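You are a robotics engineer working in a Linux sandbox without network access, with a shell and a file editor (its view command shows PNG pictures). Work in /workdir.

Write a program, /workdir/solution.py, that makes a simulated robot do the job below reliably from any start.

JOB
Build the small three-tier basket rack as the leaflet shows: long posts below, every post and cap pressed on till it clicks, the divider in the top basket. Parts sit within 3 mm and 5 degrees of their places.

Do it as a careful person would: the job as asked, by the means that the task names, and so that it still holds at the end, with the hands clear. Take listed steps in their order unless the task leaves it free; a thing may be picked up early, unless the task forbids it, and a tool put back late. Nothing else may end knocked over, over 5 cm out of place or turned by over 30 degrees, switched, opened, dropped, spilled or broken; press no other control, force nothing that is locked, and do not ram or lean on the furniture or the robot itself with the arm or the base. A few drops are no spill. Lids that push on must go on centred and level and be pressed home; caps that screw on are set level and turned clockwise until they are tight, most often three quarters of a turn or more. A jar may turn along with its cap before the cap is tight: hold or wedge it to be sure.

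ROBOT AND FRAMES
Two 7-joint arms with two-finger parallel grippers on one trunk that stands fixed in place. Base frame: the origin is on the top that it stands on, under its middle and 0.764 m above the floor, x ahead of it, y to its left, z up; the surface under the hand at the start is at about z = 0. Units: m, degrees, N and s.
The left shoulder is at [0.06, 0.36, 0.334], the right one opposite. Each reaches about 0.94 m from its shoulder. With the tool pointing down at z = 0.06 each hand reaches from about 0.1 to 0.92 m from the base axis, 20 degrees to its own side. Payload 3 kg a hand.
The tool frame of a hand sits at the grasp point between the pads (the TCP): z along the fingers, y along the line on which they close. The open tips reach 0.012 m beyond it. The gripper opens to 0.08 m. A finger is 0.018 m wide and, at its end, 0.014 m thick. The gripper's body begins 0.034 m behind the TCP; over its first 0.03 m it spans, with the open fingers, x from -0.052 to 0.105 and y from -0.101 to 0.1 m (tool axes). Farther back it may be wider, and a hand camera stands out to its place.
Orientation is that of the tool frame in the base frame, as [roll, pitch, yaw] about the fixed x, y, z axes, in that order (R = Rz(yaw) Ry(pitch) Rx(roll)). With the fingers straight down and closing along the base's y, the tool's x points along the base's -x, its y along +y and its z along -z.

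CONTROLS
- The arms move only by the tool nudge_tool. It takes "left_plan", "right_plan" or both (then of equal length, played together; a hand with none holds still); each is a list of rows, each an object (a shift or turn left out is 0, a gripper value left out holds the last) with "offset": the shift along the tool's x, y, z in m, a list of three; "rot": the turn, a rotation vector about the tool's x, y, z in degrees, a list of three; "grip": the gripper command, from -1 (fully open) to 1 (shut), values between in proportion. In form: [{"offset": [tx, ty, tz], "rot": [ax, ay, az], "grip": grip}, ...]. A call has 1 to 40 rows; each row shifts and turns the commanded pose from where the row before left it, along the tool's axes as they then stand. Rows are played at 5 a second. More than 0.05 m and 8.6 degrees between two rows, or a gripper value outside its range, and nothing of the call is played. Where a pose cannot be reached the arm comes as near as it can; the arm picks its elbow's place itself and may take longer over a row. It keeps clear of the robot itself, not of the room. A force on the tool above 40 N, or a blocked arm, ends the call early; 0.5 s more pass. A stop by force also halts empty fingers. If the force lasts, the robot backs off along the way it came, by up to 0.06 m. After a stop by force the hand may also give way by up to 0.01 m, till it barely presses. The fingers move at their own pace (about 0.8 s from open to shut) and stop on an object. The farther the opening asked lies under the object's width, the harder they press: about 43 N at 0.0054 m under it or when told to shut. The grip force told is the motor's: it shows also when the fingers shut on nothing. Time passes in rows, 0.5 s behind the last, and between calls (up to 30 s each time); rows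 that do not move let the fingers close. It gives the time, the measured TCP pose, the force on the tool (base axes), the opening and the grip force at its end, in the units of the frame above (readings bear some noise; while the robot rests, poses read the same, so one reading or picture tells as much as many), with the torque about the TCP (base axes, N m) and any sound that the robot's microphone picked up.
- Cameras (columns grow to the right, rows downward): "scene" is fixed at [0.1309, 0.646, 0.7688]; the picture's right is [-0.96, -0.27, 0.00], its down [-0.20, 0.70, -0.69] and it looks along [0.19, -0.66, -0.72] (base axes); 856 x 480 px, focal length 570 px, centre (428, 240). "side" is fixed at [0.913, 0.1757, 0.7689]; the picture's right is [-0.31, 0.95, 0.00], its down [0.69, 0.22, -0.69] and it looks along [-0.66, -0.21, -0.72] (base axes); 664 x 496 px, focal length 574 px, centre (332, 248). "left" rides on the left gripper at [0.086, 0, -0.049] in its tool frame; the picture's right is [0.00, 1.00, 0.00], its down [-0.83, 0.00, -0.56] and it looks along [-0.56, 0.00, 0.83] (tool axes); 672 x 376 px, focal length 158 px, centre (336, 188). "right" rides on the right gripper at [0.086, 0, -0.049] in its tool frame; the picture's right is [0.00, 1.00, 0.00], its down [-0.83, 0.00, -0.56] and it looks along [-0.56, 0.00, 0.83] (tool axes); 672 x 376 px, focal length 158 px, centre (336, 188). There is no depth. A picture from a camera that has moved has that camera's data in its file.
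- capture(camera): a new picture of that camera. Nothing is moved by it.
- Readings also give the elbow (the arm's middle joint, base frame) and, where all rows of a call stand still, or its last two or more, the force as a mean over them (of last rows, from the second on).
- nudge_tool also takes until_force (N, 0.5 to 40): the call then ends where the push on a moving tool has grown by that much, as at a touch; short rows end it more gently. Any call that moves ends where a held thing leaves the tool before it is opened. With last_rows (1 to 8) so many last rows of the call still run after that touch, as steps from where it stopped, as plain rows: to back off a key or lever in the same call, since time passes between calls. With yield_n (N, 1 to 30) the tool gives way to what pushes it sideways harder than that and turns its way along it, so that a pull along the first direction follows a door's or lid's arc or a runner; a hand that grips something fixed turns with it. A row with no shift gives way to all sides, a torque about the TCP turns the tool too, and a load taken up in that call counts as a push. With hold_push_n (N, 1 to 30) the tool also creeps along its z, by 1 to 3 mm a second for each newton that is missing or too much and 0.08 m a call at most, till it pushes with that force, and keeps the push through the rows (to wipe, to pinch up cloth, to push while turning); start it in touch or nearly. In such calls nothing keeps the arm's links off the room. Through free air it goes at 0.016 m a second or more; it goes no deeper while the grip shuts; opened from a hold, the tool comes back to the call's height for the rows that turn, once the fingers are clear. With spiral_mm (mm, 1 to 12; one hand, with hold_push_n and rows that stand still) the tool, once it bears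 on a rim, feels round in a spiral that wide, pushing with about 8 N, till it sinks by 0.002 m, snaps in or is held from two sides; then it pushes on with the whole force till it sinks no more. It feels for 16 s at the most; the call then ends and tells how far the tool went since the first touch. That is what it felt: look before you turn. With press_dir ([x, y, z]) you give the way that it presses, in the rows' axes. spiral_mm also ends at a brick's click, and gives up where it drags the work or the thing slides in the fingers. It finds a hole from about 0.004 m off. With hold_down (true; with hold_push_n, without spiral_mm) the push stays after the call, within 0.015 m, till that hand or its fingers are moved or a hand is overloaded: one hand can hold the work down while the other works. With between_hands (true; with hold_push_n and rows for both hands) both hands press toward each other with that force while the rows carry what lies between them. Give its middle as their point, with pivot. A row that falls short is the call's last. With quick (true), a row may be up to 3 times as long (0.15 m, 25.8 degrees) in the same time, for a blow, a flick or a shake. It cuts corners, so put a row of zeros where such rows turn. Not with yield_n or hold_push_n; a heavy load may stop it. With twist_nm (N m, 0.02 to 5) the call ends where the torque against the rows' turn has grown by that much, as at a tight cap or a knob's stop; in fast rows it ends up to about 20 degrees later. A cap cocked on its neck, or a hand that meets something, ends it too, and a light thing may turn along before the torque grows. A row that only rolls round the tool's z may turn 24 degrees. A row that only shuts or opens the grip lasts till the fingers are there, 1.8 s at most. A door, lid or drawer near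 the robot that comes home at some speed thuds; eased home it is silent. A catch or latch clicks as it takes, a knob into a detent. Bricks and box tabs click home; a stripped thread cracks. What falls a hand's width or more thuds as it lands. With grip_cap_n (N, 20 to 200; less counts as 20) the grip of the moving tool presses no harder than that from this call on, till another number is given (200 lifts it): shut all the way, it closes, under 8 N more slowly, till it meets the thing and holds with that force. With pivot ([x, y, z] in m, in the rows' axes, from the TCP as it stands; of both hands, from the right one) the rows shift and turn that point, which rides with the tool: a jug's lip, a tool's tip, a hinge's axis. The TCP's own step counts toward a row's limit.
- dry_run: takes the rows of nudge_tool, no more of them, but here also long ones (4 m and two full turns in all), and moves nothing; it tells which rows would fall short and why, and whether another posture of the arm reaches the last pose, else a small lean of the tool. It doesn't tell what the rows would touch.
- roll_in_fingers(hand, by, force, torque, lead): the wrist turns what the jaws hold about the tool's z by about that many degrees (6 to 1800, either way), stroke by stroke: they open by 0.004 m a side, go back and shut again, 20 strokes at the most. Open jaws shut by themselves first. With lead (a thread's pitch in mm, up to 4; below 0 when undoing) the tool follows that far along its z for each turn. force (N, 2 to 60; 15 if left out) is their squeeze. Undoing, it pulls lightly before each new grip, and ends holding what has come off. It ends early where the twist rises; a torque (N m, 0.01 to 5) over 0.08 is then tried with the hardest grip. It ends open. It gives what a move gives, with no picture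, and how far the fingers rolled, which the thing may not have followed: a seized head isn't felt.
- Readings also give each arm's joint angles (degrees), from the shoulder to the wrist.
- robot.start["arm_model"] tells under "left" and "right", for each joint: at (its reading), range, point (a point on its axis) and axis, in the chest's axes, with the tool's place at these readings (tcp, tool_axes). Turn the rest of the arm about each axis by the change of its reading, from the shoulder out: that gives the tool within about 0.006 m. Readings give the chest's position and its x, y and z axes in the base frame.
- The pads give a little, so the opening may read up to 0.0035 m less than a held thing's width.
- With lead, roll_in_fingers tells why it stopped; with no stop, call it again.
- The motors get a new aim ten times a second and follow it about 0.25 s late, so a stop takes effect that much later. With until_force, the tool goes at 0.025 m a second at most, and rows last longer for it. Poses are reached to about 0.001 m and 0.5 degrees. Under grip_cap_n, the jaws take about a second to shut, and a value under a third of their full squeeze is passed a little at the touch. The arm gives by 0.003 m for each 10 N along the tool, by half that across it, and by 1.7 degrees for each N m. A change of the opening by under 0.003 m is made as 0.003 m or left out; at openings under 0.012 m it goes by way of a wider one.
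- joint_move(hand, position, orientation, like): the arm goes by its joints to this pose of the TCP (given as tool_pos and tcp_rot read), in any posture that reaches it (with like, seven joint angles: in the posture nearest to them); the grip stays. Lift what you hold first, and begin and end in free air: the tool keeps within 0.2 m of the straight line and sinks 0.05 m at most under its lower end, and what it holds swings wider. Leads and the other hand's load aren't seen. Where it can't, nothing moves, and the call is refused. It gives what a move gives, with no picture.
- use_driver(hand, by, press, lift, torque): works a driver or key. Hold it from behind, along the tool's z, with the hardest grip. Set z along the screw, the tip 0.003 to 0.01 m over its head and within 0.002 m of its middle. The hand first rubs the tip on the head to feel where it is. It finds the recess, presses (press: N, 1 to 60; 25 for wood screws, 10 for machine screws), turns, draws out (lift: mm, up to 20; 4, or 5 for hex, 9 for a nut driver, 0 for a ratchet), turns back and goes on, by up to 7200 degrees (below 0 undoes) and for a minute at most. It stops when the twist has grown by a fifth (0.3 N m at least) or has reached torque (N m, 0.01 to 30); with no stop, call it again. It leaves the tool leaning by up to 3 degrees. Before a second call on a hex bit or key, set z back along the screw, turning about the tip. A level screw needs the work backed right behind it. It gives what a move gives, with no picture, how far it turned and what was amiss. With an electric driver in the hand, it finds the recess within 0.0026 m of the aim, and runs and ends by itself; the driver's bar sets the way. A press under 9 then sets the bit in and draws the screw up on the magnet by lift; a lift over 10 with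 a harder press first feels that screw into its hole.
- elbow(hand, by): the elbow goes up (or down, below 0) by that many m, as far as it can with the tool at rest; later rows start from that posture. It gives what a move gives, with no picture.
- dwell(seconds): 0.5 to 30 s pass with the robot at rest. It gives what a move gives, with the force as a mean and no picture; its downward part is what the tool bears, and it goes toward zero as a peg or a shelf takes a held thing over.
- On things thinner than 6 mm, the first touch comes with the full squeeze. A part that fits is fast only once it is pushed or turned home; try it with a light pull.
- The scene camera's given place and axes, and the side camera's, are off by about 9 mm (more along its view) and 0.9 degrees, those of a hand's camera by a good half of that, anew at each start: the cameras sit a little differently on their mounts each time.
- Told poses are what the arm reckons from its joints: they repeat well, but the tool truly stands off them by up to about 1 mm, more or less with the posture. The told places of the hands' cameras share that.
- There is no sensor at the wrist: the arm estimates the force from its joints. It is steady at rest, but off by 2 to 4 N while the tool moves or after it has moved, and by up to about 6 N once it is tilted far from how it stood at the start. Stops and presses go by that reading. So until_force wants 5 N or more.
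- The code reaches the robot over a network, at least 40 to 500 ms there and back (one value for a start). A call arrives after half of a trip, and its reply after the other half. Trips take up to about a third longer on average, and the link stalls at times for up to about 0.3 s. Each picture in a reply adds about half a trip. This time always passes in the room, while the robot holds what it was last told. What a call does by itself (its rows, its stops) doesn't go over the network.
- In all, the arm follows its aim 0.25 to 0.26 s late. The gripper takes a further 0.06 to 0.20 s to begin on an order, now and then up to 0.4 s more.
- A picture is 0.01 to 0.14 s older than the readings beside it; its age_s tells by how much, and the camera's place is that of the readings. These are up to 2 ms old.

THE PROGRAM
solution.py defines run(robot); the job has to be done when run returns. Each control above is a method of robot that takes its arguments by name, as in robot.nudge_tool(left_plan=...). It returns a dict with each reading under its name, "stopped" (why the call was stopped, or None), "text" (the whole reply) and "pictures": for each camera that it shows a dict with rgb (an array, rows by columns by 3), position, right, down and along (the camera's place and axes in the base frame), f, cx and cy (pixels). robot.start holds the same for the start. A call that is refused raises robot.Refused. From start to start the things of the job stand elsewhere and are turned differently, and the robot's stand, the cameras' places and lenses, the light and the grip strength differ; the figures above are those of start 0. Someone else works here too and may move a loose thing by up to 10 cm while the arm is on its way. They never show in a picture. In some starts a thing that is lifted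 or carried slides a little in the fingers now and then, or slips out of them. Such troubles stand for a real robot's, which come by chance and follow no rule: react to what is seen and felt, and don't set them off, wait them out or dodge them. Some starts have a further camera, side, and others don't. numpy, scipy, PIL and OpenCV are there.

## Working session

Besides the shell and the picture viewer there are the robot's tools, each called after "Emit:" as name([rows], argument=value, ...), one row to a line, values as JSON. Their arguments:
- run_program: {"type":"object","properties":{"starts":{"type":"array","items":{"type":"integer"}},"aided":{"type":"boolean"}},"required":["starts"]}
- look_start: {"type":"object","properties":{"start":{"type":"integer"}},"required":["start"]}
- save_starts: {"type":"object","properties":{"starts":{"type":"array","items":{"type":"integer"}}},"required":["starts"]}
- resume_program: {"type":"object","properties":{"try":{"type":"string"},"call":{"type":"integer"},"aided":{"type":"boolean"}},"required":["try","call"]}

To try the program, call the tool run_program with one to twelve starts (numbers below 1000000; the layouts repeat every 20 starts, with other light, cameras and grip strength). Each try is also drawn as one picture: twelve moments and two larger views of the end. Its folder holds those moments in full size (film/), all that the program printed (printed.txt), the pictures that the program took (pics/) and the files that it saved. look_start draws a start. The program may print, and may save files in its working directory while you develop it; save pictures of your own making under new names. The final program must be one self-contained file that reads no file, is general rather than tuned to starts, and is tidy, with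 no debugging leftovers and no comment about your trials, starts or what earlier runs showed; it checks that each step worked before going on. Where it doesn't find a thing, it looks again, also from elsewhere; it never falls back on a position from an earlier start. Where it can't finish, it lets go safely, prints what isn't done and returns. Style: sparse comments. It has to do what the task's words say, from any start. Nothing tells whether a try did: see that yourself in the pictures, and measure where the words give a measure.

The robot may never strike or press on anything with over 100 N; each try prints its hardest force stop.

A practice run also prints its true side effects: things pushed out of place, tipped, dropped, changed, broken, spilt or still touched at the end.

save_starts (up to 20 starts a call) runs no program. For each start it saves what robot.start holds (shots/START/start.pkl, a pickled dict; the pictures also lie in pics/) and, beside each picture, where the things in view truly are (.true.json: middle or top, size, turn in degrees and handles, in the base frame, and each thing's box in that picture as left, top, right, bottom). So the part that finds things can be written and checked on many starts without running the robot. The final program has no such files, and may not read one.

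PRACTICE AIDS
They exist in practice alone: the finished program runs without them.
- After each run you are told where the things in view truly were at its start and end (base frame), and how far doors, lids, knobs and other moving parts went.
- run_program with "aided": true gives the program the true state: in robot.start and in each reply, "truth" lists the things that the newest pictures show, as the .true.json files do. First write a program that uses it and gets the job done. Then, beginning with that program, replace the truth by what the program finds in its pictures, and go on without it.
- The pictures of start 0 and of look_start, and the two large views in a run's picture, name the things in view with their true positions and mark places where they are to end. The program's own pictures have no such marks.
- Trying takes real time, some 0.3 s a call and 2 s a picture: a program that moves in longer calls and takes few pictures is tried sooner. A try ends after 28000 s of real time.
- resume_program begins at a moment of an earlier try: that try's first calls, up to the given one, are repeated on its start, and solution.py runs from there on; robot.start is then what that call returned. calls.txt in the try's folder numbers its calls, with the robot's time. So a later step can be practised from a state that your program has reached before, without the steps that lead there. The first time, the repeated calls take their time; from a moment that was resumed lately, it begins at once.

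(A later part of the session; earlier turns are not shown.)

```bash
cd /workdir; cat src/b_vision.py src/c_find.py
```

```text
CAMERA = pose((0.086, 0, -0.049), turn('y', -34.2) @ turn('z', 90))
PALM_ROW = 305
SWELL = 0.5


class Camera:
    """What is learnt about a hand camera: its true seat on the mount, and the board's colour in it."""

    def __init__(self):
        self.seat = np.eye(4)
        self.wood = (0.6, 0.26)


class View:
    def __init__(self, picture, camera, opening):
        u, _, vt = np.linalg.svd(np.array([picture['right'], picture['down'], picture['along']]).T)
        self.told = pose(picture['position'], u @ vt)
        self.tool = self.told @ inverse(CAMERA)
        self.camera = camera
        self.f, self.centre = picture['f'], np.array([picture['cx'], picture['cy']]) - 0.5
        self.rgb = picture['rgb'].astype(np.float32)
        logs = np.log(cv2.GaussianBlur(self.rgb, (0, 0), 0.6) + 3)
        self.warm, self.red = logs[..., 0] - logs[..., 2], logs[..., 0] - logs[..., 1]
        self.fingers = np.array([box(*b) for b in finger_boxes(opening)]).reshape(2, -1, 3)
        self.grade()

    @property
    def T(self):
        return self.told @ self.camera.seat

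    def grade(self):
        """Rates each pixel as basket pink, as white plastic, as wood and as free of the hand."""
        warm, red = self.warm - self.camera.wood[0], self.red - self.camera.wood[1]
        self.pink = np.clip((red - warm / 2 - 0.22) / 0.3, 0, 1)
        self.white = np.clip((-warm - 0.12) / 0.26, 0, 1) * np.clip(1 - self.pink * 2, 0, 1)
        self.white *= np.clip((self.rgb.mean(2) - 25) / 20, 0, 1) * np.clip((warm + 1.0) / 0.15, 0, 1)
        self.wood = np.exp(-(warm / 0.22) ** 4 - ((red - warm / 2) / 0.1) ** 4)
        self.free = self.uncovered([apply(self.tool, finger) for finger in self.fingers])
        self.free[PALM_ROW:] = 0

    def uncovered(self, hulls):
        mask = np.ones(self.warm.shape, np.float32)
        for hull in hulls:
            pixels, local = self.project(hull)
            pixels = pixels[local[:, 2] > 0.01]
            if len(pixels):
                cv2.fillConvexPoly(mask, cv2.convexHull(pixels.round().astype(np.int32)), 0)
        return cv2.erode(mask, np.ones((3, 3)))

    def project(self, points):
        local = apply(inverse(self.T), points)
        depth = local[..., 2]
        pixels = local[..., :2] / np.maximum(depth, 1e-3)[..., None] * self.f + self.centre
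        return np.where(depth[..., None] > 0.01, pixels, -999.0), local

    @staticmethod
    def read(image, pixels, method=cv2.INTER_LINEAR):
        pixels = np.clip(pixels, -999, 9999).astype(np.float32)
        return cv2.remap(image, pixels[..., 0], pixels[..., 1], method)


def outline(view, part, scene):
    """The part's edges that the view should show: points, tangent-plane normals, weights, crease flags."""
    eye = apply(inverse(part.T), view.T[:3, 3])
    rows = []
    for index, solid in enumerate(part.shape.solids):
        point, step, first, second = solid.edges.transpose(1, 0, 2)
        a, b = ((point - eye) * first).sum(1), ((point - eye) * second).sum(1)
        normal = unit(first * abs(b)[:, None] + second * abs(a)[:, None])
        rows.append(np.c_[point, step, normal, np.full(len(a), index)][a * b < 0])
    point, step, facing = part.shape.creases.transpose(1, 0, 2)
    shows = (unit(eye - point) * facing).sum(1) > 0.25
    rows.append(np.c_[point, step, unit(np.cross(step, point - eye)), np.full(len(step), -1)][shows])
    rows = np.vstack(rows)
    owner, points, normals = rows[:, 9], apply(part.T, rows[:, :3]), rows[:, 6:9] @ part.T[:3, :3].T
    rays = points - view.T[:3, 3]
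    reach = np.linalg.norm(rays, axis=1)
    weights = np.linalg.norm(np.cross(rows[:, 3:6] @ part.T[:3, :3].T, unit(rays)), axis=1) / reach * view.f
    keep = view.read(view.free, view.project(points)[0][None])[0] > 0.9
    beside = rays + normals * (2.0 * reach / view.f)[:, None]
    for other in [part] + [p for p in scene if p is not part]:
        local = inverse(other.T)
        eye, middle = apply(local, view.T[:3, 3]), apply(local, part.middle)
        if other is not part and other.shape.pink and other.shape.solids[1].entry(middle, UP[None])[0] == 0:
            continue
        for index, solid in enumerate(other.shape.solids):
            test = keep & (owner != index) & ((owner >= 0) | (index > 1)) if other is part else keep
            entry = solid.entry(eye, beside[test] @ local[:3, :3].T)
            blends = (other.shape.pink == part.shape.pink) & (owner[test] >= 0)
            keep[np.flatnonzero(test)[entry < np.where(blends, np.inf, 1.0)]] = False
    return points[keep], normals[keep], np.minimum(weights[keep], 3.0) / 3.0, owner[keep] < 0


class Edges:
    """A part's edges in one view, each with the place where the picture shows it."""

    def __init__(self, view, part, scene, reach):
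        self.view, self.part, self.swell = view, part, 0.0
        points, normals, self.expected, crease = outline(view, part, scene)
        self.points, self.outer = apply(inverse(part.T), points), ~crease
        self.normal = unit((normals @ view.T[:3, :3])[:, :2])
        self.found, self.weight = view.project(points)[0], np.zeros(len(points))
        if not len(points):
            return
        steps = np.arange(-reach - 2, reach + 2.01, 0.5)
        line = self.found[:, None] + self.normal[:, None] * steps[:, None]
        tangent = (self.normal[:, ::-1] * (1, -1))[:, None]
        colour = sum(view.read(view.rgb, line + tangent * k, cv2.INTER_CUBIC) for k in (-0.8, 0, 0.8)) / 3
        match = view.read(view.pink if part.shape.pink else view.white, line)
        inside, outside = match[:, :-8], match[:, 8:]
        # A change of brightness alone may be shading, so it counts for little at an outline.
        own = unit(colour[:, :-8])
        change = colour[:, 6:-2] - colour[:, 2:-6]
        change -= np.where(crease, 0.0, 0.75)[:, None, None] * own * (change * own).sum(2, keepdims=True)
        strength = np.linalg.norm(change, axis=2) * 100 / (colour[:, 4:-4].mean(2) + 30)
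        gate = np.where(crease[:, None], np.minimum(inside, outside),
                        np.clip(inside * 2, 0, 1) * np.clip(0.35 + 1.5 * (inside - outside), 0, 1))
        peak = (strength[:, 1:-1] >= strength[:, :-2]) & (strength[:, 1:-1] > strength[:, 2:])
        sure = (gate * strength ** 2 / (strength ** 2 + 8.0 ** 2))[:, 1:-1] * peak
        best = (sure * np.exp(-0.5 * (steps[5:-5] / reach) ** 2)).argmax(1)
        i = np.arange(len(best))
        a, b, c = (strength[i, best + k] for k in range(3))
        offset = steps[best + 5] + np.clip(0.25 * (a - c) / np.minimum(a - 2 * b + c, -1e-6), -0.25, 0.25)
        self.found = self.found + self.normal * offset[:, None]
        self.weight = self.expected * sure[i, best] * np.where(crease, 0.6, 1.0)

    def errors(self):
        """Pixel errors, the edge points, and the errors' gradients by those points."""
        points = apply(self.part.T, self.points)
        pixels, local = self.view.project(points)
        depth = np.maximum(local[:, 2:], 0.01)
        gradient = np.c_[self.normal, -(self.normal * local[:, :2]).sum(1, keepdims=True) / depth] * self.view.f / depth
        return ((pixels - self.found) * self.normal).sum(1), points, gradient @ self.view.T[:3, :3].T


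class Body:
    """Parts that move as one in a fit, with the doubt in their pose (mm and degrees, about the given frame)."""

    def __init__(self, parts, doubt, frame=None, shown=None):
        self.parts, self.shown = parts, parts if shown is None else shown
        self.start = self.T = pose(parts[0].middle) if frame is None else frame
        scale = np.r_[np.full(3, 1e-3), np.full(3, np.pi / 180)] * doubt
        self.stiffness = np.kron(np.eye(2), self.T[:3, :3]).T / scale[:, None]

    def move(self, step):
        moved = displaced(self.T, step)
        for part in self.parts:
            part.T = moved @ inverse(self.T) @ part.T
        self.T = moved


def fit(bodies, views, scene, reaches=(5, 3, 2, 2), cameras=()):
    """Moves the bodies (and reseats the cameras) till their edges lie on those in the views."""
    size = 6 * (len(bodies) + len(cameras))
    seat_stiffness = np.diag(1 / np.r_[np.full(3, 0.006), np.full(3, 0.012)])
    for reach in reaches:
        edges = [(i, Edges(v, p, scene, reach)) for i, b in enumerate(bodies) for p in b.shown for v in views]
        for width in (0.6 * reach, 0.35 * reach, 0.2 * reach):
            H, g = np.zeros((size, size)), np.zeros(size)
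            priors = [(b.stiffness, difference(b.T, b.start)) for b in bodies]
            priors += [(seat_stiffness, difference(c.seat, np.eye(4))) for c in cameras]
            for i, (stiffness, strain) in enumerate(priors):
                H[6 * i:6 * i + 6, 6 * i:6 * i + 6] = stiffness.T @ stiffness
                g[6 * i:6 * i + 6] = stiffness.T @ stiffness @ strain
            for i, e in edges:
                error, points, gradient = e.errors()
                J = np.zeros((len(error), size))
                J[:, 6 * i:6 * i + 6] = np.c_[gradient, np.cross(points - bodies[i].T[:3, 3], gradient)]
                if e.view.camera in cameras:
                    k, axes = 6 * (len(bodies) + cameras.index(e.view.camera)), e.view.told[:3, :3]
                    J[:, k:k + 6] = -np.c_[gradient @ axes, np.cross(points - e.view.T[:3, 3], gradient) @ axes]
                weight = e.weight / (1 + ((error + e.swell * e.outer) / width) ** 2) / (0.22 * reach) ** 2
                # Blur swells an outline by an amount that depends on its background; that is fitted out.
                outer = weight * e.outer
                firmness, pull = outer.sum() + SWELL ** -2, J.T @ outer
                e.swell = -(outer @ error) / firmness
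                H += J.T @ (J * weight[:, None]) - np.outer(pull, pull) / firmness
                g += J.T @ (error * weight) + pull * e.swell
            step = -np.linalg.solve(H, g)
            for i, body in enumerate(bodies):
                body.move(step[6 * i:6 * i + 6])
            for i, camera in enumerate(cameras, len(bodies)):
                camera.seat = displaced(camera.seat, step[6 * i:6 * i + 6])


def support(parts, views, scene):
    """How much of the parts' outline the views confirm, and how much they should show (in 3 px lengths)."""
    seen = expected = 0.0
    for e in (Edges(view, part, scene, 2) for part in parts for view in views):
        good = np.clip(2.2 * e.weight, 0, e.expected) * np.exp(-(e.errors()[0] / 1.1) ** 4)
        seen, expected = seen + good[e.outer].sum(), expected + e.expected[e.outer].sum()
    return seen, expected


def share(parts, views, scene):
    seen, expected = support(parts, views, scene)
    return seen / (expected + 2.0)


CELL = 0.002
GRID = np.stack(np.meshgrid(np.arange(0.08, 0.7, CELL), np.arange(-0.6, 0.6, CELL), [0.0], indexing='ij'), -1)[:, :, 0]


def section(views, z, layers, masks):
    """A map of the plane at height z: the mean of the layers over the views that see each cell."""
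    total, weights = 0.0, 0.1
    for view, layer, mask in zip(views, layers, masks):
        pixels, local = view.project(GRID + UP * z)
        weight = view.read(mask, pixels) * 0.1 / (0.04 + (local ** 2).sum(-1))
        total, weights = total + weight * view.read(layer, pixels), weights + weight
    return (total / weights).astype(np.float32)


def unhidden(views, parts):
    hulls = [apply(part.T, solid.vertices) for part in parts for solid in part.shape.solids]
    return [view.free * view.uncovered(hulls) for view in views]


def learn_wood(camera, views):
    """Takes the commonest warm colour in front of the robot for the board's."""
    samples = []
    for view in views:
        pixels = view.project(GRID[40:220:2, 100:-100:2] + UP * BOARD_Z)[0]
        warm, red, free = (view.read(image, pixels) for image in (view.warm, view.red, view.free))
        samples.append(np.c_[warm.ravel(), red.ravel()][((free > 0.9) & (red - warm / 2 < 0.12)).ravel()])
    samples = np.vstack(samples)
    camera.wood = np.median(samples[samples[:, 0] > np.percentile(samples[:, 0], 80) - 0.25], 0).tolist()
    for view in views:
        view.grade()


class Board:
    def __init__(self, views):
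        wood = section(views, BOARD_Z, [v.wood for v in views], [v.free * (1 - v.pink) for v in views])
        wood = ndimage.binary_opening(wood > 0.5)
        labels, count = ndimage.label(ndimage.binary_dilation(wood, iterations=2))
        labels *= wood
        sizes = np.bincount(labels.ravel())[1:]
        if not count or sizes.max() * CELL ** 2 < 0.04:
            raise Trouble('the board is not in sight')
        cells = GRID[labels == sizes.argmax() + 1][:, :2].astype(np.float32)
        middle, size, angle = cv2.minAreaRect(cells)
        quarters = round(angle / 90)
        self.T = pose((*middle, BOARD_Z), turn('z', angle - 90 * quarters))
        self.half = np.roll(size, quarters) / 2
        steps = np.linspace(-1, 1, 15)
        self.top = apply(self.T, [(x * self.half[0], y * self.half[1], 0) for x in steps for y in steps])
        self.leaflet = self.behind(0.01, 25, 0)

    def margin(self, points):
        """How far the points lie inside its edges."""
        return (self.half - abs(apply(inverse(self.T), points)[..., :2])).min(-1)

    def behind(self, gap, slope, skew):
        """A plane that leans back from beyond the far edge; its x axis points away from the robot."""
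        return self.T @ pose((self.half[0] + gap, 0, -BOARD_Z), turn('z', skew) @ turn('y', slope))

    def find_leaflet(self, views):
        """Its plane is the one on which the views agree about the printed pictures."""
        sheet = np.stack(np.meshgrid(0.0, np.arange(-0.2, 0.2, 0.004), np.arange(0.03, 0.2, 0.004)), -1)[:, 0]

        def discord(setting):
            pixels = [v.project(apply(self.behind(*setting), sheet))[0] for v in views]
            pink, seen = np.array([(v.read(v.pink, p), v.read(v.free, p)) for v, p in zip(views, pixels)]).swapaxes(0, 1)
            mean = (pink * seen).sum(0) / (seen.sum(0) + 1e-6)
            return (seen * (pink - mean) ** 2).sum() / ((seen * pink ** 2).sum() + 1e-6)

        best = min(product(np.arange(0.0, 0.08, 0.008), range(15, 41, 5), [0]), key=discord)
        for steps in np.array([(0.004, 2.5, 2.0), (0.004, 2.5, 2.0), (0.002, 1.0, 1.0)]):
            best = min((best + steps * way for way in product((-1, 0, 1), repeat=3)), key=discord)
        if discord(best) < 0.3:
            self.leaflet = self.behind(*best)

    def headroom(self, points):
        """Distances from the board's top, and from the leaflet and whatever may stand round the board."""
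        local = apply(inverse(self.T), points)
        height = local[..., 2]
        clutter = np.maximum(self.margin(points) + 0.045, height - 0.06)
        ends = (self.half[1] + 0.1 - abs(local[..., 1])) * 0.87 + height * 0.5
        around = np.minimum.reduce([clutter, ends, -apply(inverse(self.leaflet), points)[..., 0]])
        return height, np.maximum(around, height - 0.36)


def basket_spots(views, z, hidden_by=()):
    """Poses at which a pink rim seems to lie at height z, the likeliest first."""
    filled = [cv2.morphologyEx(v.pink, cv2.MORPH_CLOSE, np.ones((5, 5))) for v in views]
    pink = section(views, z, filled, unhidden(views, hidden_by))[::2, ::2]
    offsets = np.stack(np.meshgrid(*[np.arange(-36, 37) * 2 * CELL] * 2, indexing='ij'), -1)
    yaws, scores = np.arange(0, 180, 3), []
    for yaw in yaws:
        outside = (abs(offsets @ turn('z', yaw)[:2, :2]) - RIM).max(-1)
        rim, around = (outside < 0) & (outside > -0.02), (outside > 0.002) & (outside < 0.018)
        scores.append(cv2.filter2D(pink ** 2, -1, rim / rim.sum() - around / around.sum()))
    best, which, spots = np.max(scores, 0), np.argmax(scores, 0), []
    while best.max() > 0.3 and len(spots) < 6:
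        cell = np.unravel_index(best.argmax(), best.shape)
        spots.append(pose(GRID[::2, ::2][cell] + UP * z, turn('z', yaws[which[cell]])))
        best[np.linalg.norm(GRID[::2, ::2] - GRID[::2, ::2][cell], axis=-1) < 0.12] = 0
    return spots


def standing(kind, T):
    """A basket that stands level on the board, about at that pose."""
    return Part(kind, pose((*T[:2, 3], BOARD_Z + SHAPES[kind].height), turn('z', heading(T))))


def resting(part, reach=5.0):
    """A body for a part that lies on a level top: free to slide, and to turn unless that changes nothing."""
    spin = 0.01 if part.kind in ROUND and lean(part.T) < 5 else reach
    return Body([part], (reach, reach, 0.5, 0.01, 0.01, spin))


def nearest(views, point, count):
    sees = [v for v in views if v.read(v.free, v.project(np.array([[point]]))[0])[0, 0] > 0.9]
    return sorted(sees, key=lambda v: np.linalg.norm(v.T[:3, 3] - point))[:count]


def guesses(spot, yaw, slim, kind, fallen):
    """The ways in which a white part could be what shows at this spot."""
    if slim != (kind == 'divider' or (fallen and kind != 'cap')):
        return []
    if not fallen:
        return [Part(kind, pose(spot, turn('z', yaw)))]
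    if kind == 'divider':
        return []
    ways = [turn('z', yaw + more) @ turn('y', 90) for more in range(0, 360, 180 if slim else 45)]
    return [Part(kind, pose(spot + UP * RADIUS[kind] - axes[:, 2] * LENGTH[kind] / 2, axes)) for axes in ways]


def white_spots(views, board, hidden_by):
    """Round and slim white patches just over the board: (place, heading, slim)."""
    masks = [mask * (1 - v.pink) * cv2.erode(1 - v.uncovered([board.top]), np.ones((7, 7)))
             for v, mask in zip(views, unhidden(views, hidden_by))]
    white = section(views, BOARD_Z + 0.008, [v.white for v in views], masks)
    offsets = np.stack(np.meshgrid(*[np.arange(-24, 25) * CELL] * 2, indexing='ij'), -1)

    def contrast(core, around):
        return cv2.filter2D(white, -1, core / core.sum() - around / around.sum())

    radius, yaws = np.linalg.norm(offsets, axis=-1), np.arange(0, 180, 7.5)
    blobs = contrast(radius < 0.007, (radius > 0.012) & (radius < 0.02))[None]
    bars = [abs(offsets @ turn('z', yaw)[:2, :2]).transpose(2, 0, 1) for yaw in yaws]
    bars = np.array([contrast((u < 0.045) & (v < 0.004), (u < 0.045) & (v > 0.011) & (v < 0.018)) for u, v in bars])
    spots = []
    for scores, least, apart in ((blobs, 0.18, 7), (bars, 0.25, 21)):
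        best = scores.max(0)
        for i, j in zip(*np.nonzero((best == ndimage.maximum_filter(best, apart)) & (best > least))):
            spots.append((GRID[i, j] + UP * BOARD_Z, yaws[scores[:, i, j].argmax()], scores is bars))
    return spots


def overlap(a, b):
    return cKDTree(apply(a.T, a.shape.skin)).query(apply(b.T, b.shape.skin))[0].min() < 0.002


def find_white(views, board, scene, hidden_by, wanted):
    """Tries each wanted kind at each white spot, and keeps what the views bear out best."""
    found, wanted = [], list(wanted)
    for fallen in (False, True):
        rated = []
        for spot in white_spots(views, board, hidden_by + found) if wanted else ():
            for part in (p for kind in sorted(set(wanted)) for p in guesses(*spot, kind, fallen)):
                close = nearest(views, part.middle, 6)
                fit([resting(part)], close, scene + found, (4, 2))
                seen, expected = support([part], close, scene + found)
                if seen > 0.4 * (expected + 10):
                    rated.append((seen - 0.35 * expected, part))
        for _, part in sorted(rated, key=lambda r: -r[0]):
            if part.kind in wanted and not any(overlap(part, other) for other in found):
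                found.append(part)
                wanted.remove(part.kind)
    return found
```

```bash
cd /workdir; cat src/d_arm.py src/e_plan.py
```

```text
class Arm:
    def __init__(self, link, name):
        self.link, self.name = link, name
        self.side = 1 if name == 'left' else -1
        self.camera = Camera()
        start = link.reply
        model = start['arm_model'][name]
        chest = pose(start['chest position'], np.array(start['chest axes']).T)
        self.zero, self.range = np.array(model['at']), np.array(model['range'])
        self.points, self.axes = apply(chest, model['point']), unit(np.array(model['axis']) @ chest[:3, :3].T)
        self.tip = chest @ pose(model['tcp'], np.array(model['tool_axes']).T)
        self.bias = np.zeros(3)
        self.aim = self.T

    def reading(self, key):
        return self.link.reply[f'{self.name}_{key}']

    @property
    def T(self):
        return pose(self.bias + self.reading('tool_pos'), turn('xyz', self.reading('tcp_rot')))

    @property
    def joints(self):
        return np.array(self.reading('joint angles'))

    @property
    def opening(self):
        return self.reading('gripper_width')

    @property
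    def push(self):
        return self.reading('ft_force')[2]

    def forward(self, q):
        """Joint points, joint axes and tool poses for many postures at once."""
        R, p = np.tile(np.eye(3), (len(q), 1, 1)), np.zeros((len(q), 3))
        points, axes = [], []
        for point, axis, angle in zip(self.points, self.axes, np.radians(q - self.zero).T):
            points.append(R @ point + p)
            axes.append(R @ axis)
            R = R @ Rotation.from_rotvec(angle[:, None] * axis).as_matrix()
            p = points[-1] - R @ point
        return np.stack(points, 1), np.stack(axes, 1), R @ self.tip[:3, 3] + p, R @ self.tip[:3, :3]

    def solve(self, poses, seed=None):
        """Elbow-up postures for many tool poses, the joints' points and axes, and the room (degrees) to the stops."""
        poses = np.asarray(poses)
        q = np.tile([0.0, -10.0, 0.0, 135.0, 0.0, 55.0, 0.0], (len(poses), 1))
        outward = poses[:, :3, 3] - self.points[0]
        bearing = np.degrees(np.arctan2(outward[:, 1], outward[:, 0]))
        q[:, 0], q[:, 2] = -self.side * 0.75 * bearing, -self.side * 0.25 * bearing
        yaw = np.degrees(np.arctan2(-poses[:, 0, 1], poses[:, 1, 1]))
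        middle = self.range[6].mean()
        q[:, 6] = (self.side * (yaw - bearing) - middle + 180) % 360 - 180 + middle
        if seed is not None:
            q[:] = seed
        for _ in range(12):
            points, axes, p, R = self.forward(q)
            error = np.c_[poses[:, :3, 3] - p,
                          0.3 * Rotation.from_matrix(poses[:, :3, :3] @ R.transpose(0, 2, 1)).as_rotvec()]
            J = np.concatenate([np.cross(axes, p[:, None] - points), 0.3 * axes], 2)
            step = J @ np.linalg.solve(J.transpose(0, 2, 1) @ J + 1e-4 * np.eye(6), error[..., None])
            q += np.clip(np.degrees(step[..., 0]), -20, 20)
        room = np.minimum(q - self.range[:, 0], self.range[:, 1] - q).min(1)
        return q, points, axes, np.where(np.linalg.norm(error, axis=1) < 0.002, room, -90.0)

    def balls(self, joints, axes):
        """The middles of balls that cover the wrist and the forearm, whose end juts out to the inner side."""
        wrist, back, inward = joints[:, 4], joints[:, 3] - joints[:, 4], -self.side * axes[:, 5]
        heel = joints[:, 6] + axes[:, 6] * ((wrist - joints[:, 6]) * axes[:, 6]).sum(1, keepdims=True)
        forearm = [(0, 0), (0, 0.04), (0, 0.08), (0.18, 0.065), (0.18, 0.02), (0.36, 0.035), (0.55, 0), (0.75, 0), (1, 0)]
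        return np.stack([wrist + back * s + inward * d for s, d in forearm]
                        + [(wrist + heel) / 2, heel, (heel + joints[:, 6]) / 2, joints[:, 6]], 1)

    def skin(self, T):
        """Points on the hand, the wrist and the forearm, with the tool at T."""
        ball = np.array(lathe([(0.06 * np.cos(a), 0.06 * np.sin(a)) for a in np.linspace(-1.3, 1.3, 7)], sides=14))
        hand = np.vstack([Solid(box(*b), 0.01).edges[:, 0] for b in HAND])
        return np.vstack([apply(T, hand)] + [ball + middle for middle in self.balls(*self.solve([T])[1:3])[0]])

    def between(self, A, B):
        """Tool poses from A to B, turning about the vertical the way that the wrist allows."""
        twist = Rotation.from_matrix(B[:3, :3] @ A[:3, :3].T).as_quat()
        yaw = (np.degrees(2 * np.arctan2(twist[2], twist[3])) + 180) % 360 - 180
        if abs(yaw) > 20:
            q = self.solve([A, B])[0]
            wanted = self.side * (q[1] - q[0]) @ np.array([-1, 0, -1, 0, 0, 0, 1])
            yaw += 360 * round((wanted - yaw) / 360)
        rest = Rotation.from_matrix(turn('z', -yaw) @ B[:3, :3] @ A[:3, :3].T).as_rotvec()
        shift = B[:3, 3] - A[:3, 3]
        n = int(max(np.linalg.norm(shift) / 0.035, (abs(yaw) + np.degrees(np.linalg.norm(rest))) / 8)) + 1
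        return [pose(A[:3, 3] + shift * s, turn('z', yaw * s) @ Rotation.from_rotvec(rest * s).as_matrix() @ A[:3, :3])
                for s in np.arange(1, n + 1) / n]

    def rows(self, poses):
        rows = []
        for A, B in zip([self.aim] + poses, poses):
            step = inverse(A) @ B
            rows.append({'offset': step[:3, 3].tolist(),
                         'rot': Rotation.from_matrix(step[:3, :3]).as_rotvec(degrees=True).tolist()})
        return rows

    def play(self, poses, opening=None, **options):
        """Runs through the poses; False where the arm was stopped."""
        for i in range(0, len(poses), 40):
            rows = self.rows(poses[i:i + 40])
            if opening is not None:
                rows[0]['grip'] = float(np.clip(1 - opening / 0.04, -1, 1))
            reply = self.link.call('nudge_tool', **{f'{self.name}_plan': rows}, **options)
            self.aim = poses[i:i + 40][-1]
            if reply['stopped']:
                self.aim = self.T
                return False
        return True

    def line(self, goal, step=0.035, **options):
        error = difference(goal, self.aim)
        n = int(max(np.linalg.norm(error[:3]) / step, np.degrees(np.linalg.norm(error[3:])) / 8)) + 1
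        return self.play([displaced(self.aim, error * s) for s in np.arange(1, n + 1) / n], **options)

    def move(self, goal, **options):
        """Moves straight through free air."""
        if not self.play(self.between(self.aim, goal) + [goal], **options):
            raise Trouble(f'{self.name} arm: {self.link.reply["stopped"]}')
        error = difference(goal, self.T)
        if np.linalg.norm(error[:3]) > 0.003 or np.linalg.norm(error[3:]) > 0.02:
            self.aim = self.T
            if np.linalg.norm(error[:3]) > 0.015 or np.linalg.norm(error[3:]) > 0.1 or not self.line(goal):
                raise Trouble(f'the {self.name} arm falls short')

    def cross(self, goal, **options):
        """A long move, in stages; the elbow wanders on the way and is brought back after each."""
        poses = self.between(self.aim, goal)
        for stage in np.array_split(np.arange(len(poses)), len(poses) // 14 + 1):
            self.move(poses[stage[-1]], **options)
            self.take_posture(self.solve([self.T])[0][0])

    def take_posture(self, joints):
        if abs(joints - self.joints).max() > 8:
            reply = self.link.call('joint_move', hand=self.name, position=list(self.reading('tool_pos')),
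                                   orientation=list(self.reading('tcp_rot')), like=list(map(float, joints)))
            self.aim = self.T
            if reply['stopped']:
                raise Trouble(f'{self.name} arm: {reply["stopped"]}')

    def settle(self, goal, within):
        """Steers to the goal, making up for the joints' friction."""
        free = self.push
        for gain in (1.0, 1.0, 0.8, 0.6, 0.8, 0.6, 0.8):
            error = difference(goal, self.T)
            if np.linalg.norm(error * (1, 1, 0.4, 0.05, 0.05, 0.05)) < within:
                break
            if not self.line(displaced(self.aim, error * gain), step=0.015) or self.push > free + 8:
                raise Trouble(f'the {self.name} hand met something')

    def sink(self, depth, force, step=0.004):
        """Goes straight down till it meets that force; False if it does."""
        return self.line(raised(self.aim, -depth), step=step, until_force=force)

    def rise(self, height, step=0.012):
        goal = raised(self.aim, height)
        if not any(self.line(goal, step=step) for _ in range(3)):
            raise Trouble(f'the {self.name} hand is caught')

    def ease(self):
        """Takes the push off without leaving the spot."""
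        self.line(displaced(self.aim, difference(self.T, self.aim) * 0.9), step=0.02)

    def press(self, most, travel):
        """Pushes straight down, harder and harder, till there is a click; False if none comes."""
        start, clicks = self.T, self.link.clicks
        while self.link.clicks == clicks and self.push < most and self.T[2, 3] > start[2, 3] - travel:
            # The arm gives sideways under load, which would tip the rack.
            steady = displaced(self.aim, difference(start, self.T) * (1, 1, 0, 1, 1, 1))
            if not self.line(raised(steady, -0.0014 if self.push < most - 8 else -0.0008)):
                break
        return self.link.clicks > clicks

    def grip(self, opening):
        return self.play([self.aim], opening)

    def look(self):
        """Takes a picture, and from then on reckons the tool's place as the camera does."""
        view = View(self.link.robot.capture(camera=self.name)['pictures'][self.name], self.camera, self.opening)
        change = view.tool[:3, 3] - self.T[:3, 3]
        self.bias, self.aim = self.bias + change, shifted(self.aim, change)
        return view


class Link:
    """The robot, its latest readings, and the clicks it has heard."""

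    def __init__(self, robot):
        self.robot, self.reply, self.clicks = robot, robot.start, 0

    def call(self, control, **arguments):
        self.reply = getattr(self.robot, control)(**arguments)
        self.clicks += any(line.startswith('heard') and ('snap' in line or 'click' in line)
                           for line in self.reply['text'].splitlines())
        return self.reply


OPENING = {'long post': 0.032, 'short post': 0.032, 'cap': 0.027, 'basket': 0.030, 'divider': 0.016}
EASY, TIGHT = 2.3, 3.0


def places():
    """The leaflet's steps: each kind with its places, as seen from the footed basket."""
    steps, z = [], 0.0
    for post in ('long post', 'short post'):
        steps.append((post, [pose((*c, z)) for c in CORNERS]))
        z += LENGTH[post] - SPIGOT + BOSS
        steps.append(('basket', [pose((0, 0, z))]))
    steps.append(('cap', [pose((*c, z)) for c in CORNERS]))
    return steps + [('divider', [pose((0, 0, z - BASKET_HEIGHT + FLOOR), turn('z', 90))])]


def spins(kind):
    """The turns about its own axis that leave a part as it was."""
    return [pose(rotation=turn('z', yaw)) for yaw in range(0, 360, 10 if kind in ROUND else 180)]


def grasps(kind, light=False):
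    """Tool poses in the part's axes, each with its drawback. Light ones will carry a cap but not press it."""
    if kind == 'basket':
        return [(pose((x, 0.0635, 0.001), turn('x', -WALL_SLOPE) @ pointing(yaw, pitch)), abs(x) * 20 + abs(pitch) / 10)
                for x in (0, -0.025, 0.025) for yaw in (0, 180) for pitch in (0, -15, 15)]
    if kind == 'divider':
        return [(pose((x, 0, 0.052 - abs(x) / 2.5), pointing(0, pitch)), abs(x) * 30 + abs(pitch) / 30)
                for x in (0, -0.03, 0.03) for pitch in range(-40, 41, 5)]
    pitches = (0, -10, 10, -20, 20, -30, 30, -45, 45, -60, 60)
    if kind != 'cap':
        return [(pose((0, 0, LENGTH[kind] - 0.028), pointing(0, pitch)), abs(pitch) / 20) for pitch in pitches]
    ways = product((0.0025, 0.006, 0.009), pitches[:6], (0, -12, 12)) if light else product([0.0025], pitches, [0])
    return [(pose((0, 0, tips + np.radians(abs(pitch)) * 0.009 + 0.012 * np.cos(np.radians(pitch))),
                  pointing(0, pitch, roll)), abs(pitch) / 20 + abs(roll) / 8 + (tips - 0.0025) * 100)
            for tips, pitch, roll in ways]


def centred(kind, hold):
    """Where the shutting jaws bring a part that lies so in the tool's axes."""
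    if kind == 'basket':
        return hold
    axis = hold[:3, 2] * (1, 0, 1) if kind in ROUND else np.array([0, np.sign(hold[1, 1]), 0])
    swing = Rotation.align_vectors([axis], [hold[:3, 2 if kind in ROUND else 1]])[0].as_matrix()
    touched = hold[:3, 3] - hold[:3, 2] * (hold[:3, 2] @ (hold[:3, 3] - UP * 0.004))
    return pose(touched * (1, 0, 1) + swing @ (hold[:3, 3] - touched), swing @ hold[:3, :3])


def gap_to_boxes(points, boxes):
    low, high = np.array(boxes).transpose(1, 0, 2)[:, :, None]
    outside = np.maximum(np.maximum(low - points, points - high), 0)
    return np.sqrt((outside ** 2).sum(2).min(initial=1.0))


def pinch(gap, least, ample):
    """0 with ample room, 1 with the least that will do, inf with less."""
    return np.where(gap < least, np.inf, np.clip((ample - gap) / (ample - least), 0, 1) ** 2)


def column(y):
    """Points round an arm's foot and shoulder, as far out as the other hand has to stay."""
    foot = lathe([(0.09, z) for z in np.arange(0.01, 0.24, 0.02)], sides=40)
    shoulder = np.array(lathe([(0.1, z) for z in np.arange(0.25, 0.46, 0.02)], sides=48)) * (1, 1.4, 1)
    return np.vstack([foot, shoulder]) + (0.06, y, 0)


COLUMNS = np.vstack([column(0.36), column(-0.36)])


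class Room:
    """What an arm has to keep clear of: the parts, the board, what stands round it, and poses that have failed."""

    def __init__(self, board, parts, more=(), shunned=()):
        self.board, self.shunned = board, shunned
        points = np.vstack([apply(p.T, p.shape.skin) for p in parts] + [board.top[:1], *more])
        self.tree, self.points = cKDTree(points), np.vstack([points, COLUMNS[COLUMNS[:, 0] > 0.06]])

    def wrist_gap(self, balls):
        gaps = self.tree.query(balls, distance_upper_bound=0.12)[0]
        return np.minimum(gaps, self.board.headroom(balls)[1]).min(1) - 0.054

    def arm_strain(self, arm, poses, spare=0.0, seed=None):
        q, joints, axes, room = arm.solve(poses, seed)
        gap = self.wrist_gap(arm.balls(joints, axes)) - 2 * spare
        return pinch(room, 4, 30) + 2 * pinch(gap, 0.008, 0.045) + ((q[:, 6] - arm.range[6].mean()) / 250) ** 2

    def hand_strain(self, poses, opening, load=None, spare=0.0):
        pieces = [(finger_boxes(opening), 0.001, 0.012), (HAND, 0.003, 0.02)] + ([([load], 0.0, 0.01)] if load else [])
        cost = np.zeros(len(poses))
        for boxes, least, ample in pieces:
            corners = np.vstack([box(*b) for b in boxes]) @ poses[:, :3, :3].transpose(0, 2, 1) + poses[:, None, :3, 3]
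            height, around = self.board.headroom(corners)
            cost += pinch(height.min(1) - spare, least, 2 * least + 1e-4) + pinch(around.min(1) - spare, least, ample)
        for i in np.flatnonzero(np.isfinite(cost)):
            local = apply(inverse(poses[i]), self.points)
            for boxes, least, ample in pieces:
                low, high = np.min(boxes, (0, 1)) - ample - spare, np.max(boxes, (0, 1)) + ample + spare
                near = local[((local > low) & (local < high)).all(1)]
                cost[i] += pinch(gap_to_boxes(near, boxes) - spare, least, ample)
        return cost

    def strain(self, arm, poses, opening, load=None, spare=0.0):
        """How tight each tool pose is, for room and for reach; inf where it will not do."""
        poses = np.asarray(poses)
        cost = self.hand_strain(poses, opening, load, spare)
        open_ = np.isfinite(cost)
        if open_.any():
            cost[open_] += self.arm_strain(arm, poses[open_], spare)
        return cost

    def easiest(self, arm, poses, opening, extra=0.0):
        """The easiest of the poses that the tool can come straight down to: (strain, index)."""
        poses = np.asarray(poses)
        extra = np.zeros(len(poses)) + extra
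        for T in self.shunned:
            near = np.linalg.norm(poses[:, :3, 3] - T[:3, 3], axis=1) < 0.02
            extra += 1.5 * (near & ((poses[:, :3, :3] * T[:3, :3]).sum((1, 2)) > 2.75))
        cost, checked = self.strain(arm, poses, opening) + extra, set()
        while np.isfinite(cost.min()) and cost.argmin() not in checked:
            i = cost.argmin()
            shaft = [raised(poses[i], h) for h in np.arange(0, max(0.28 - poses[i][2, 3], 0.05), 0.02)]
            cost[i] = self.strain(arm, shaft, opening).max() + extra[i]
            checked.add(i)
        return cost.min(), cost.argmin()


Move = namedtuple('Move', 'cost arm part grasp target')


class World:
    """What is known of the parts, and the moves that this allows."""

    def __init__(self, arms):
        self.arms, self.board = arms, None
        self.rack, self.loose, self.to_do, self.shunned = [], [], places(), []

    @property
    def parts(self):
        return self.rack + self.loose

    def missing(self):
        return list((Counter(KIT) - Counter(p.kind for p in self.parts)).elements())

    def room(self, without=None, steps=0, more=()):
        """The room as it is, or as it will be so many steps on."""
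        built = [Part(kind, self.rack[0].T @ T) for kind, Ts in self.to_do[:steps] for T in Ts if kind != 'cap']
        kinds = [kind for kind, _ in self.to_do]
        gone = set(kinds[:steps]) - set(kinds[steps:])
        parts = [p for p in self.parts if p is not without and p.kind not in gone]
        return Room(self.board, built + parts, more, self.shunned)

    @staticmethod
    def take(room, arm, part, choices):
        """The easiest of these grasps, in any spin: (strain, grasp)."""
        turned = [(spin @ grasp, drawback) for grasp, drawback in choices for spin in spins(part.kind)]
        poses = [part.T @ grasp for grasp, _ in turned]
        slant = np.array([abs(T[2, 1]) - abs(grasp[2, 1]) for T, (grasp, _) in zip(poses, turned)])
        extra = np.array([drawback for _, drawback in turned]) + (np.maximum(slant, 0) / 0.15) ** 2
        cost, i = room.easiest(arm, poses, OPENING[part.kind], extra)
        return cost, turned[i][0]

    def put(self, room, arm, kind, targets, grasp):
        """The easiest way to bring a part so held to one of the targets: (strain, target's index, spin)."""
        choices = list(product(range(len(targets)), spins(kind)))
        poses = np.array([targets[k] @ spin @ grasp for k, spin in choices])
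        # The camera sees most of the rack from outside it.
        outward = unit((poses[:, :3, 3] - self.rack[0].middle) * (1, 1, 0))
        cost, i = room.easiest(arm, poses, OPENING[kind], 0.2 * (1 - (poses[:, :3, 0] * outward).sum(1)))
        return (cost, *choices[i])

    def next_move(self, last_arm):
        """The easiest way to bring a part of the present step to one of its open places."""
        kind, slots = self.to_do[0]
        targets, moves = [self.rack[0].T @ T for T in slots], []
        for arm, part in product(self.arms, [p for p in self.loose if p.kind == kind]):
            room = self.room(part)
            # What stands close to the rack only gets harder to reach, so it goes first.
            bias = 0.4 * (arm is not last_arm) + 8 * np.linalg.norm((part.middle - self.rack[0].middle)[:2])
            for choice in sorted(grasps(kind), key=lambda g: g[1]):
                if bias + choice[1] < min([m.cost for m in moves], default=np.inf):
                    cost, grasp = self.take(room, arm, part, [choice])
                    if np.isfinite(cost):
                        more, k, _ = self.put(room, arm, kind, targets, grasp)
                        moves.append(Move(bias + cost + more, arm, part, grasp, k))
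        return min((m for m in moves if np.isfinite(m.cost)), key=lambda m: m.cost, default=None)

    def touch(self, arm, part, more=()):
        """The easiest way to set shut fingertips on a post or cap of the rack: (strain, tool pose)."""
        top, leans = apply(part.T, (0, 0, LENGTH[part.kind])), (0, -10, 10, -20, 20)
        poses = np.array([pose(top - 0.012 * R[:, 2], R) for R in
                          (pointing(*angles) for angles in product(range(0, 360, 20), leans, leans))])
        outward = unit((top - self.rack[0].middle) * (1, 1, 0))
        drawback = (np.arccos(np.minimum(-poses[:, 2, 2], 1)) / 0.3) ** 2 + 0.6 * (1 - poses[:, :3, 0] @ outward)
        cost, i = self.room(part, more=more).easiest(arm, poses, 0.0, drawback)
        return cost, poses[i]

    def touch_both(self, pair):
        """The easiest way to have a hand on each of two parts: (arm, part, tool pose) for each."""
        ways = []
        for (first, second), (one, other) in product((self.arms, self.arms[::-1]), (pair, pair[::-1])):
            if (one.middle[1] - other.middle[1]) * first.side > -0.03:
                cost, A = self.touch(first, one)
                more, B = self.touch(second, other, [first.skin(A)])
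                ways.append((cost + more, [(first, one, A), (second, other, B)]))
        cost, way = min(ways, key=lambda w: w[0])
        return way if np.isfinite(cost) else None

    def reach(self, part, steps, light):
        """How hard a part will be to take so many steps on: (strain, grasp, arm)."""
        room = self.room(part, steps)
        return min(((*self.take(room, arm, part, grasps(part.kind, light)), arm) for arm in self.arms), key=lambda w: w[0])

    def clearing_move(self):
        """A move that takes a cap away from where the growing rack would shut it in."""
        kinds = [kind for kind, _ in self.to_do]
        if 'cap' not in kinds:
            return None
        # There is most free board, and the rack is still low, just before the short posts go on.
        last, roomy = kinds.index('cap'), max(kinds.index('cap') - 2, 0)
        ways = []
        for cap in (p for p in self.loose if p.kind == 'cap' and p.cleared_at != last):
            in_the_end = self.reach(cap, last, False)[0]
            if in_the_end > (EASY if last else 99):
                cost, grasp, arm = self.reach(cap, 0, True)
                later = self.reach(cap, roomy, True)[0] if roomy else in_the_end
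                if np.isfinite(cost) and (not roomy or later > max(cost + 0.7, TIGHT)):
                    ways.append((Move(cost, arm, cap, grasp, None), later))
        for move, later in sorted(ways, key=lambda w: w[0].cost):
            more, spot = self.free_spot(move, roomy or last, light=roomy > 0)
            move.part.cleared_at = last
            if more + 0.3 < later:
                return move._replace(target=spot)
        return None

    def free_spot(self, move, steps, light):
        """Where on the board a part can be stood now and be taken again so many steps on: (strain, pose)."""
        part, now, later = move.part, self.room(move.part), self.room(move.part, steps)
        cells = GRID[::10, ::10].reshape(-1, 3) + UP * BOARD_Z
        free = (self.board.margin(cells) > 0.018) & (cKDTree(now.points[:, :2]).query(cells[:, :2])[0] > 0.026)
        for basket in (p for p in self.parts if p.shape.pink):
            free &= (abs(apply(inverse(basket.T), cells)[:, :2]) > RIM).any(1)
        cells = cells[free]
        held, best = inverse(centred(part.kind, inverse(move.grasp))), (np.inf, None)
        choices = [g for g in grasps(part.kind, light) if g[1] < 1.2]
        away = np.minimum(np.linalg.norm(cells - self.rack[0].middle, axis=1), 0.27)
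        for rank, i in enumerate(np.argsort(np.linalg.norm(cells - part.middle, axis=1) - 6 * away)):
            cost = self.put(now, move.arm, part.kind, [pose(cells[i])], held)[0]
            if cost < best[0]:
                again = min(self.take(later, arm, Part(part.kind, pose(cells[i])), choices)[0] for arm in self.arms)
                if max(cost, again) < best[0] and (light or again < EASY):
                    best = max(cost, again), pose(cells[i])
            if best[0] < 1.3 + rank / 80:
                break
        return best
```

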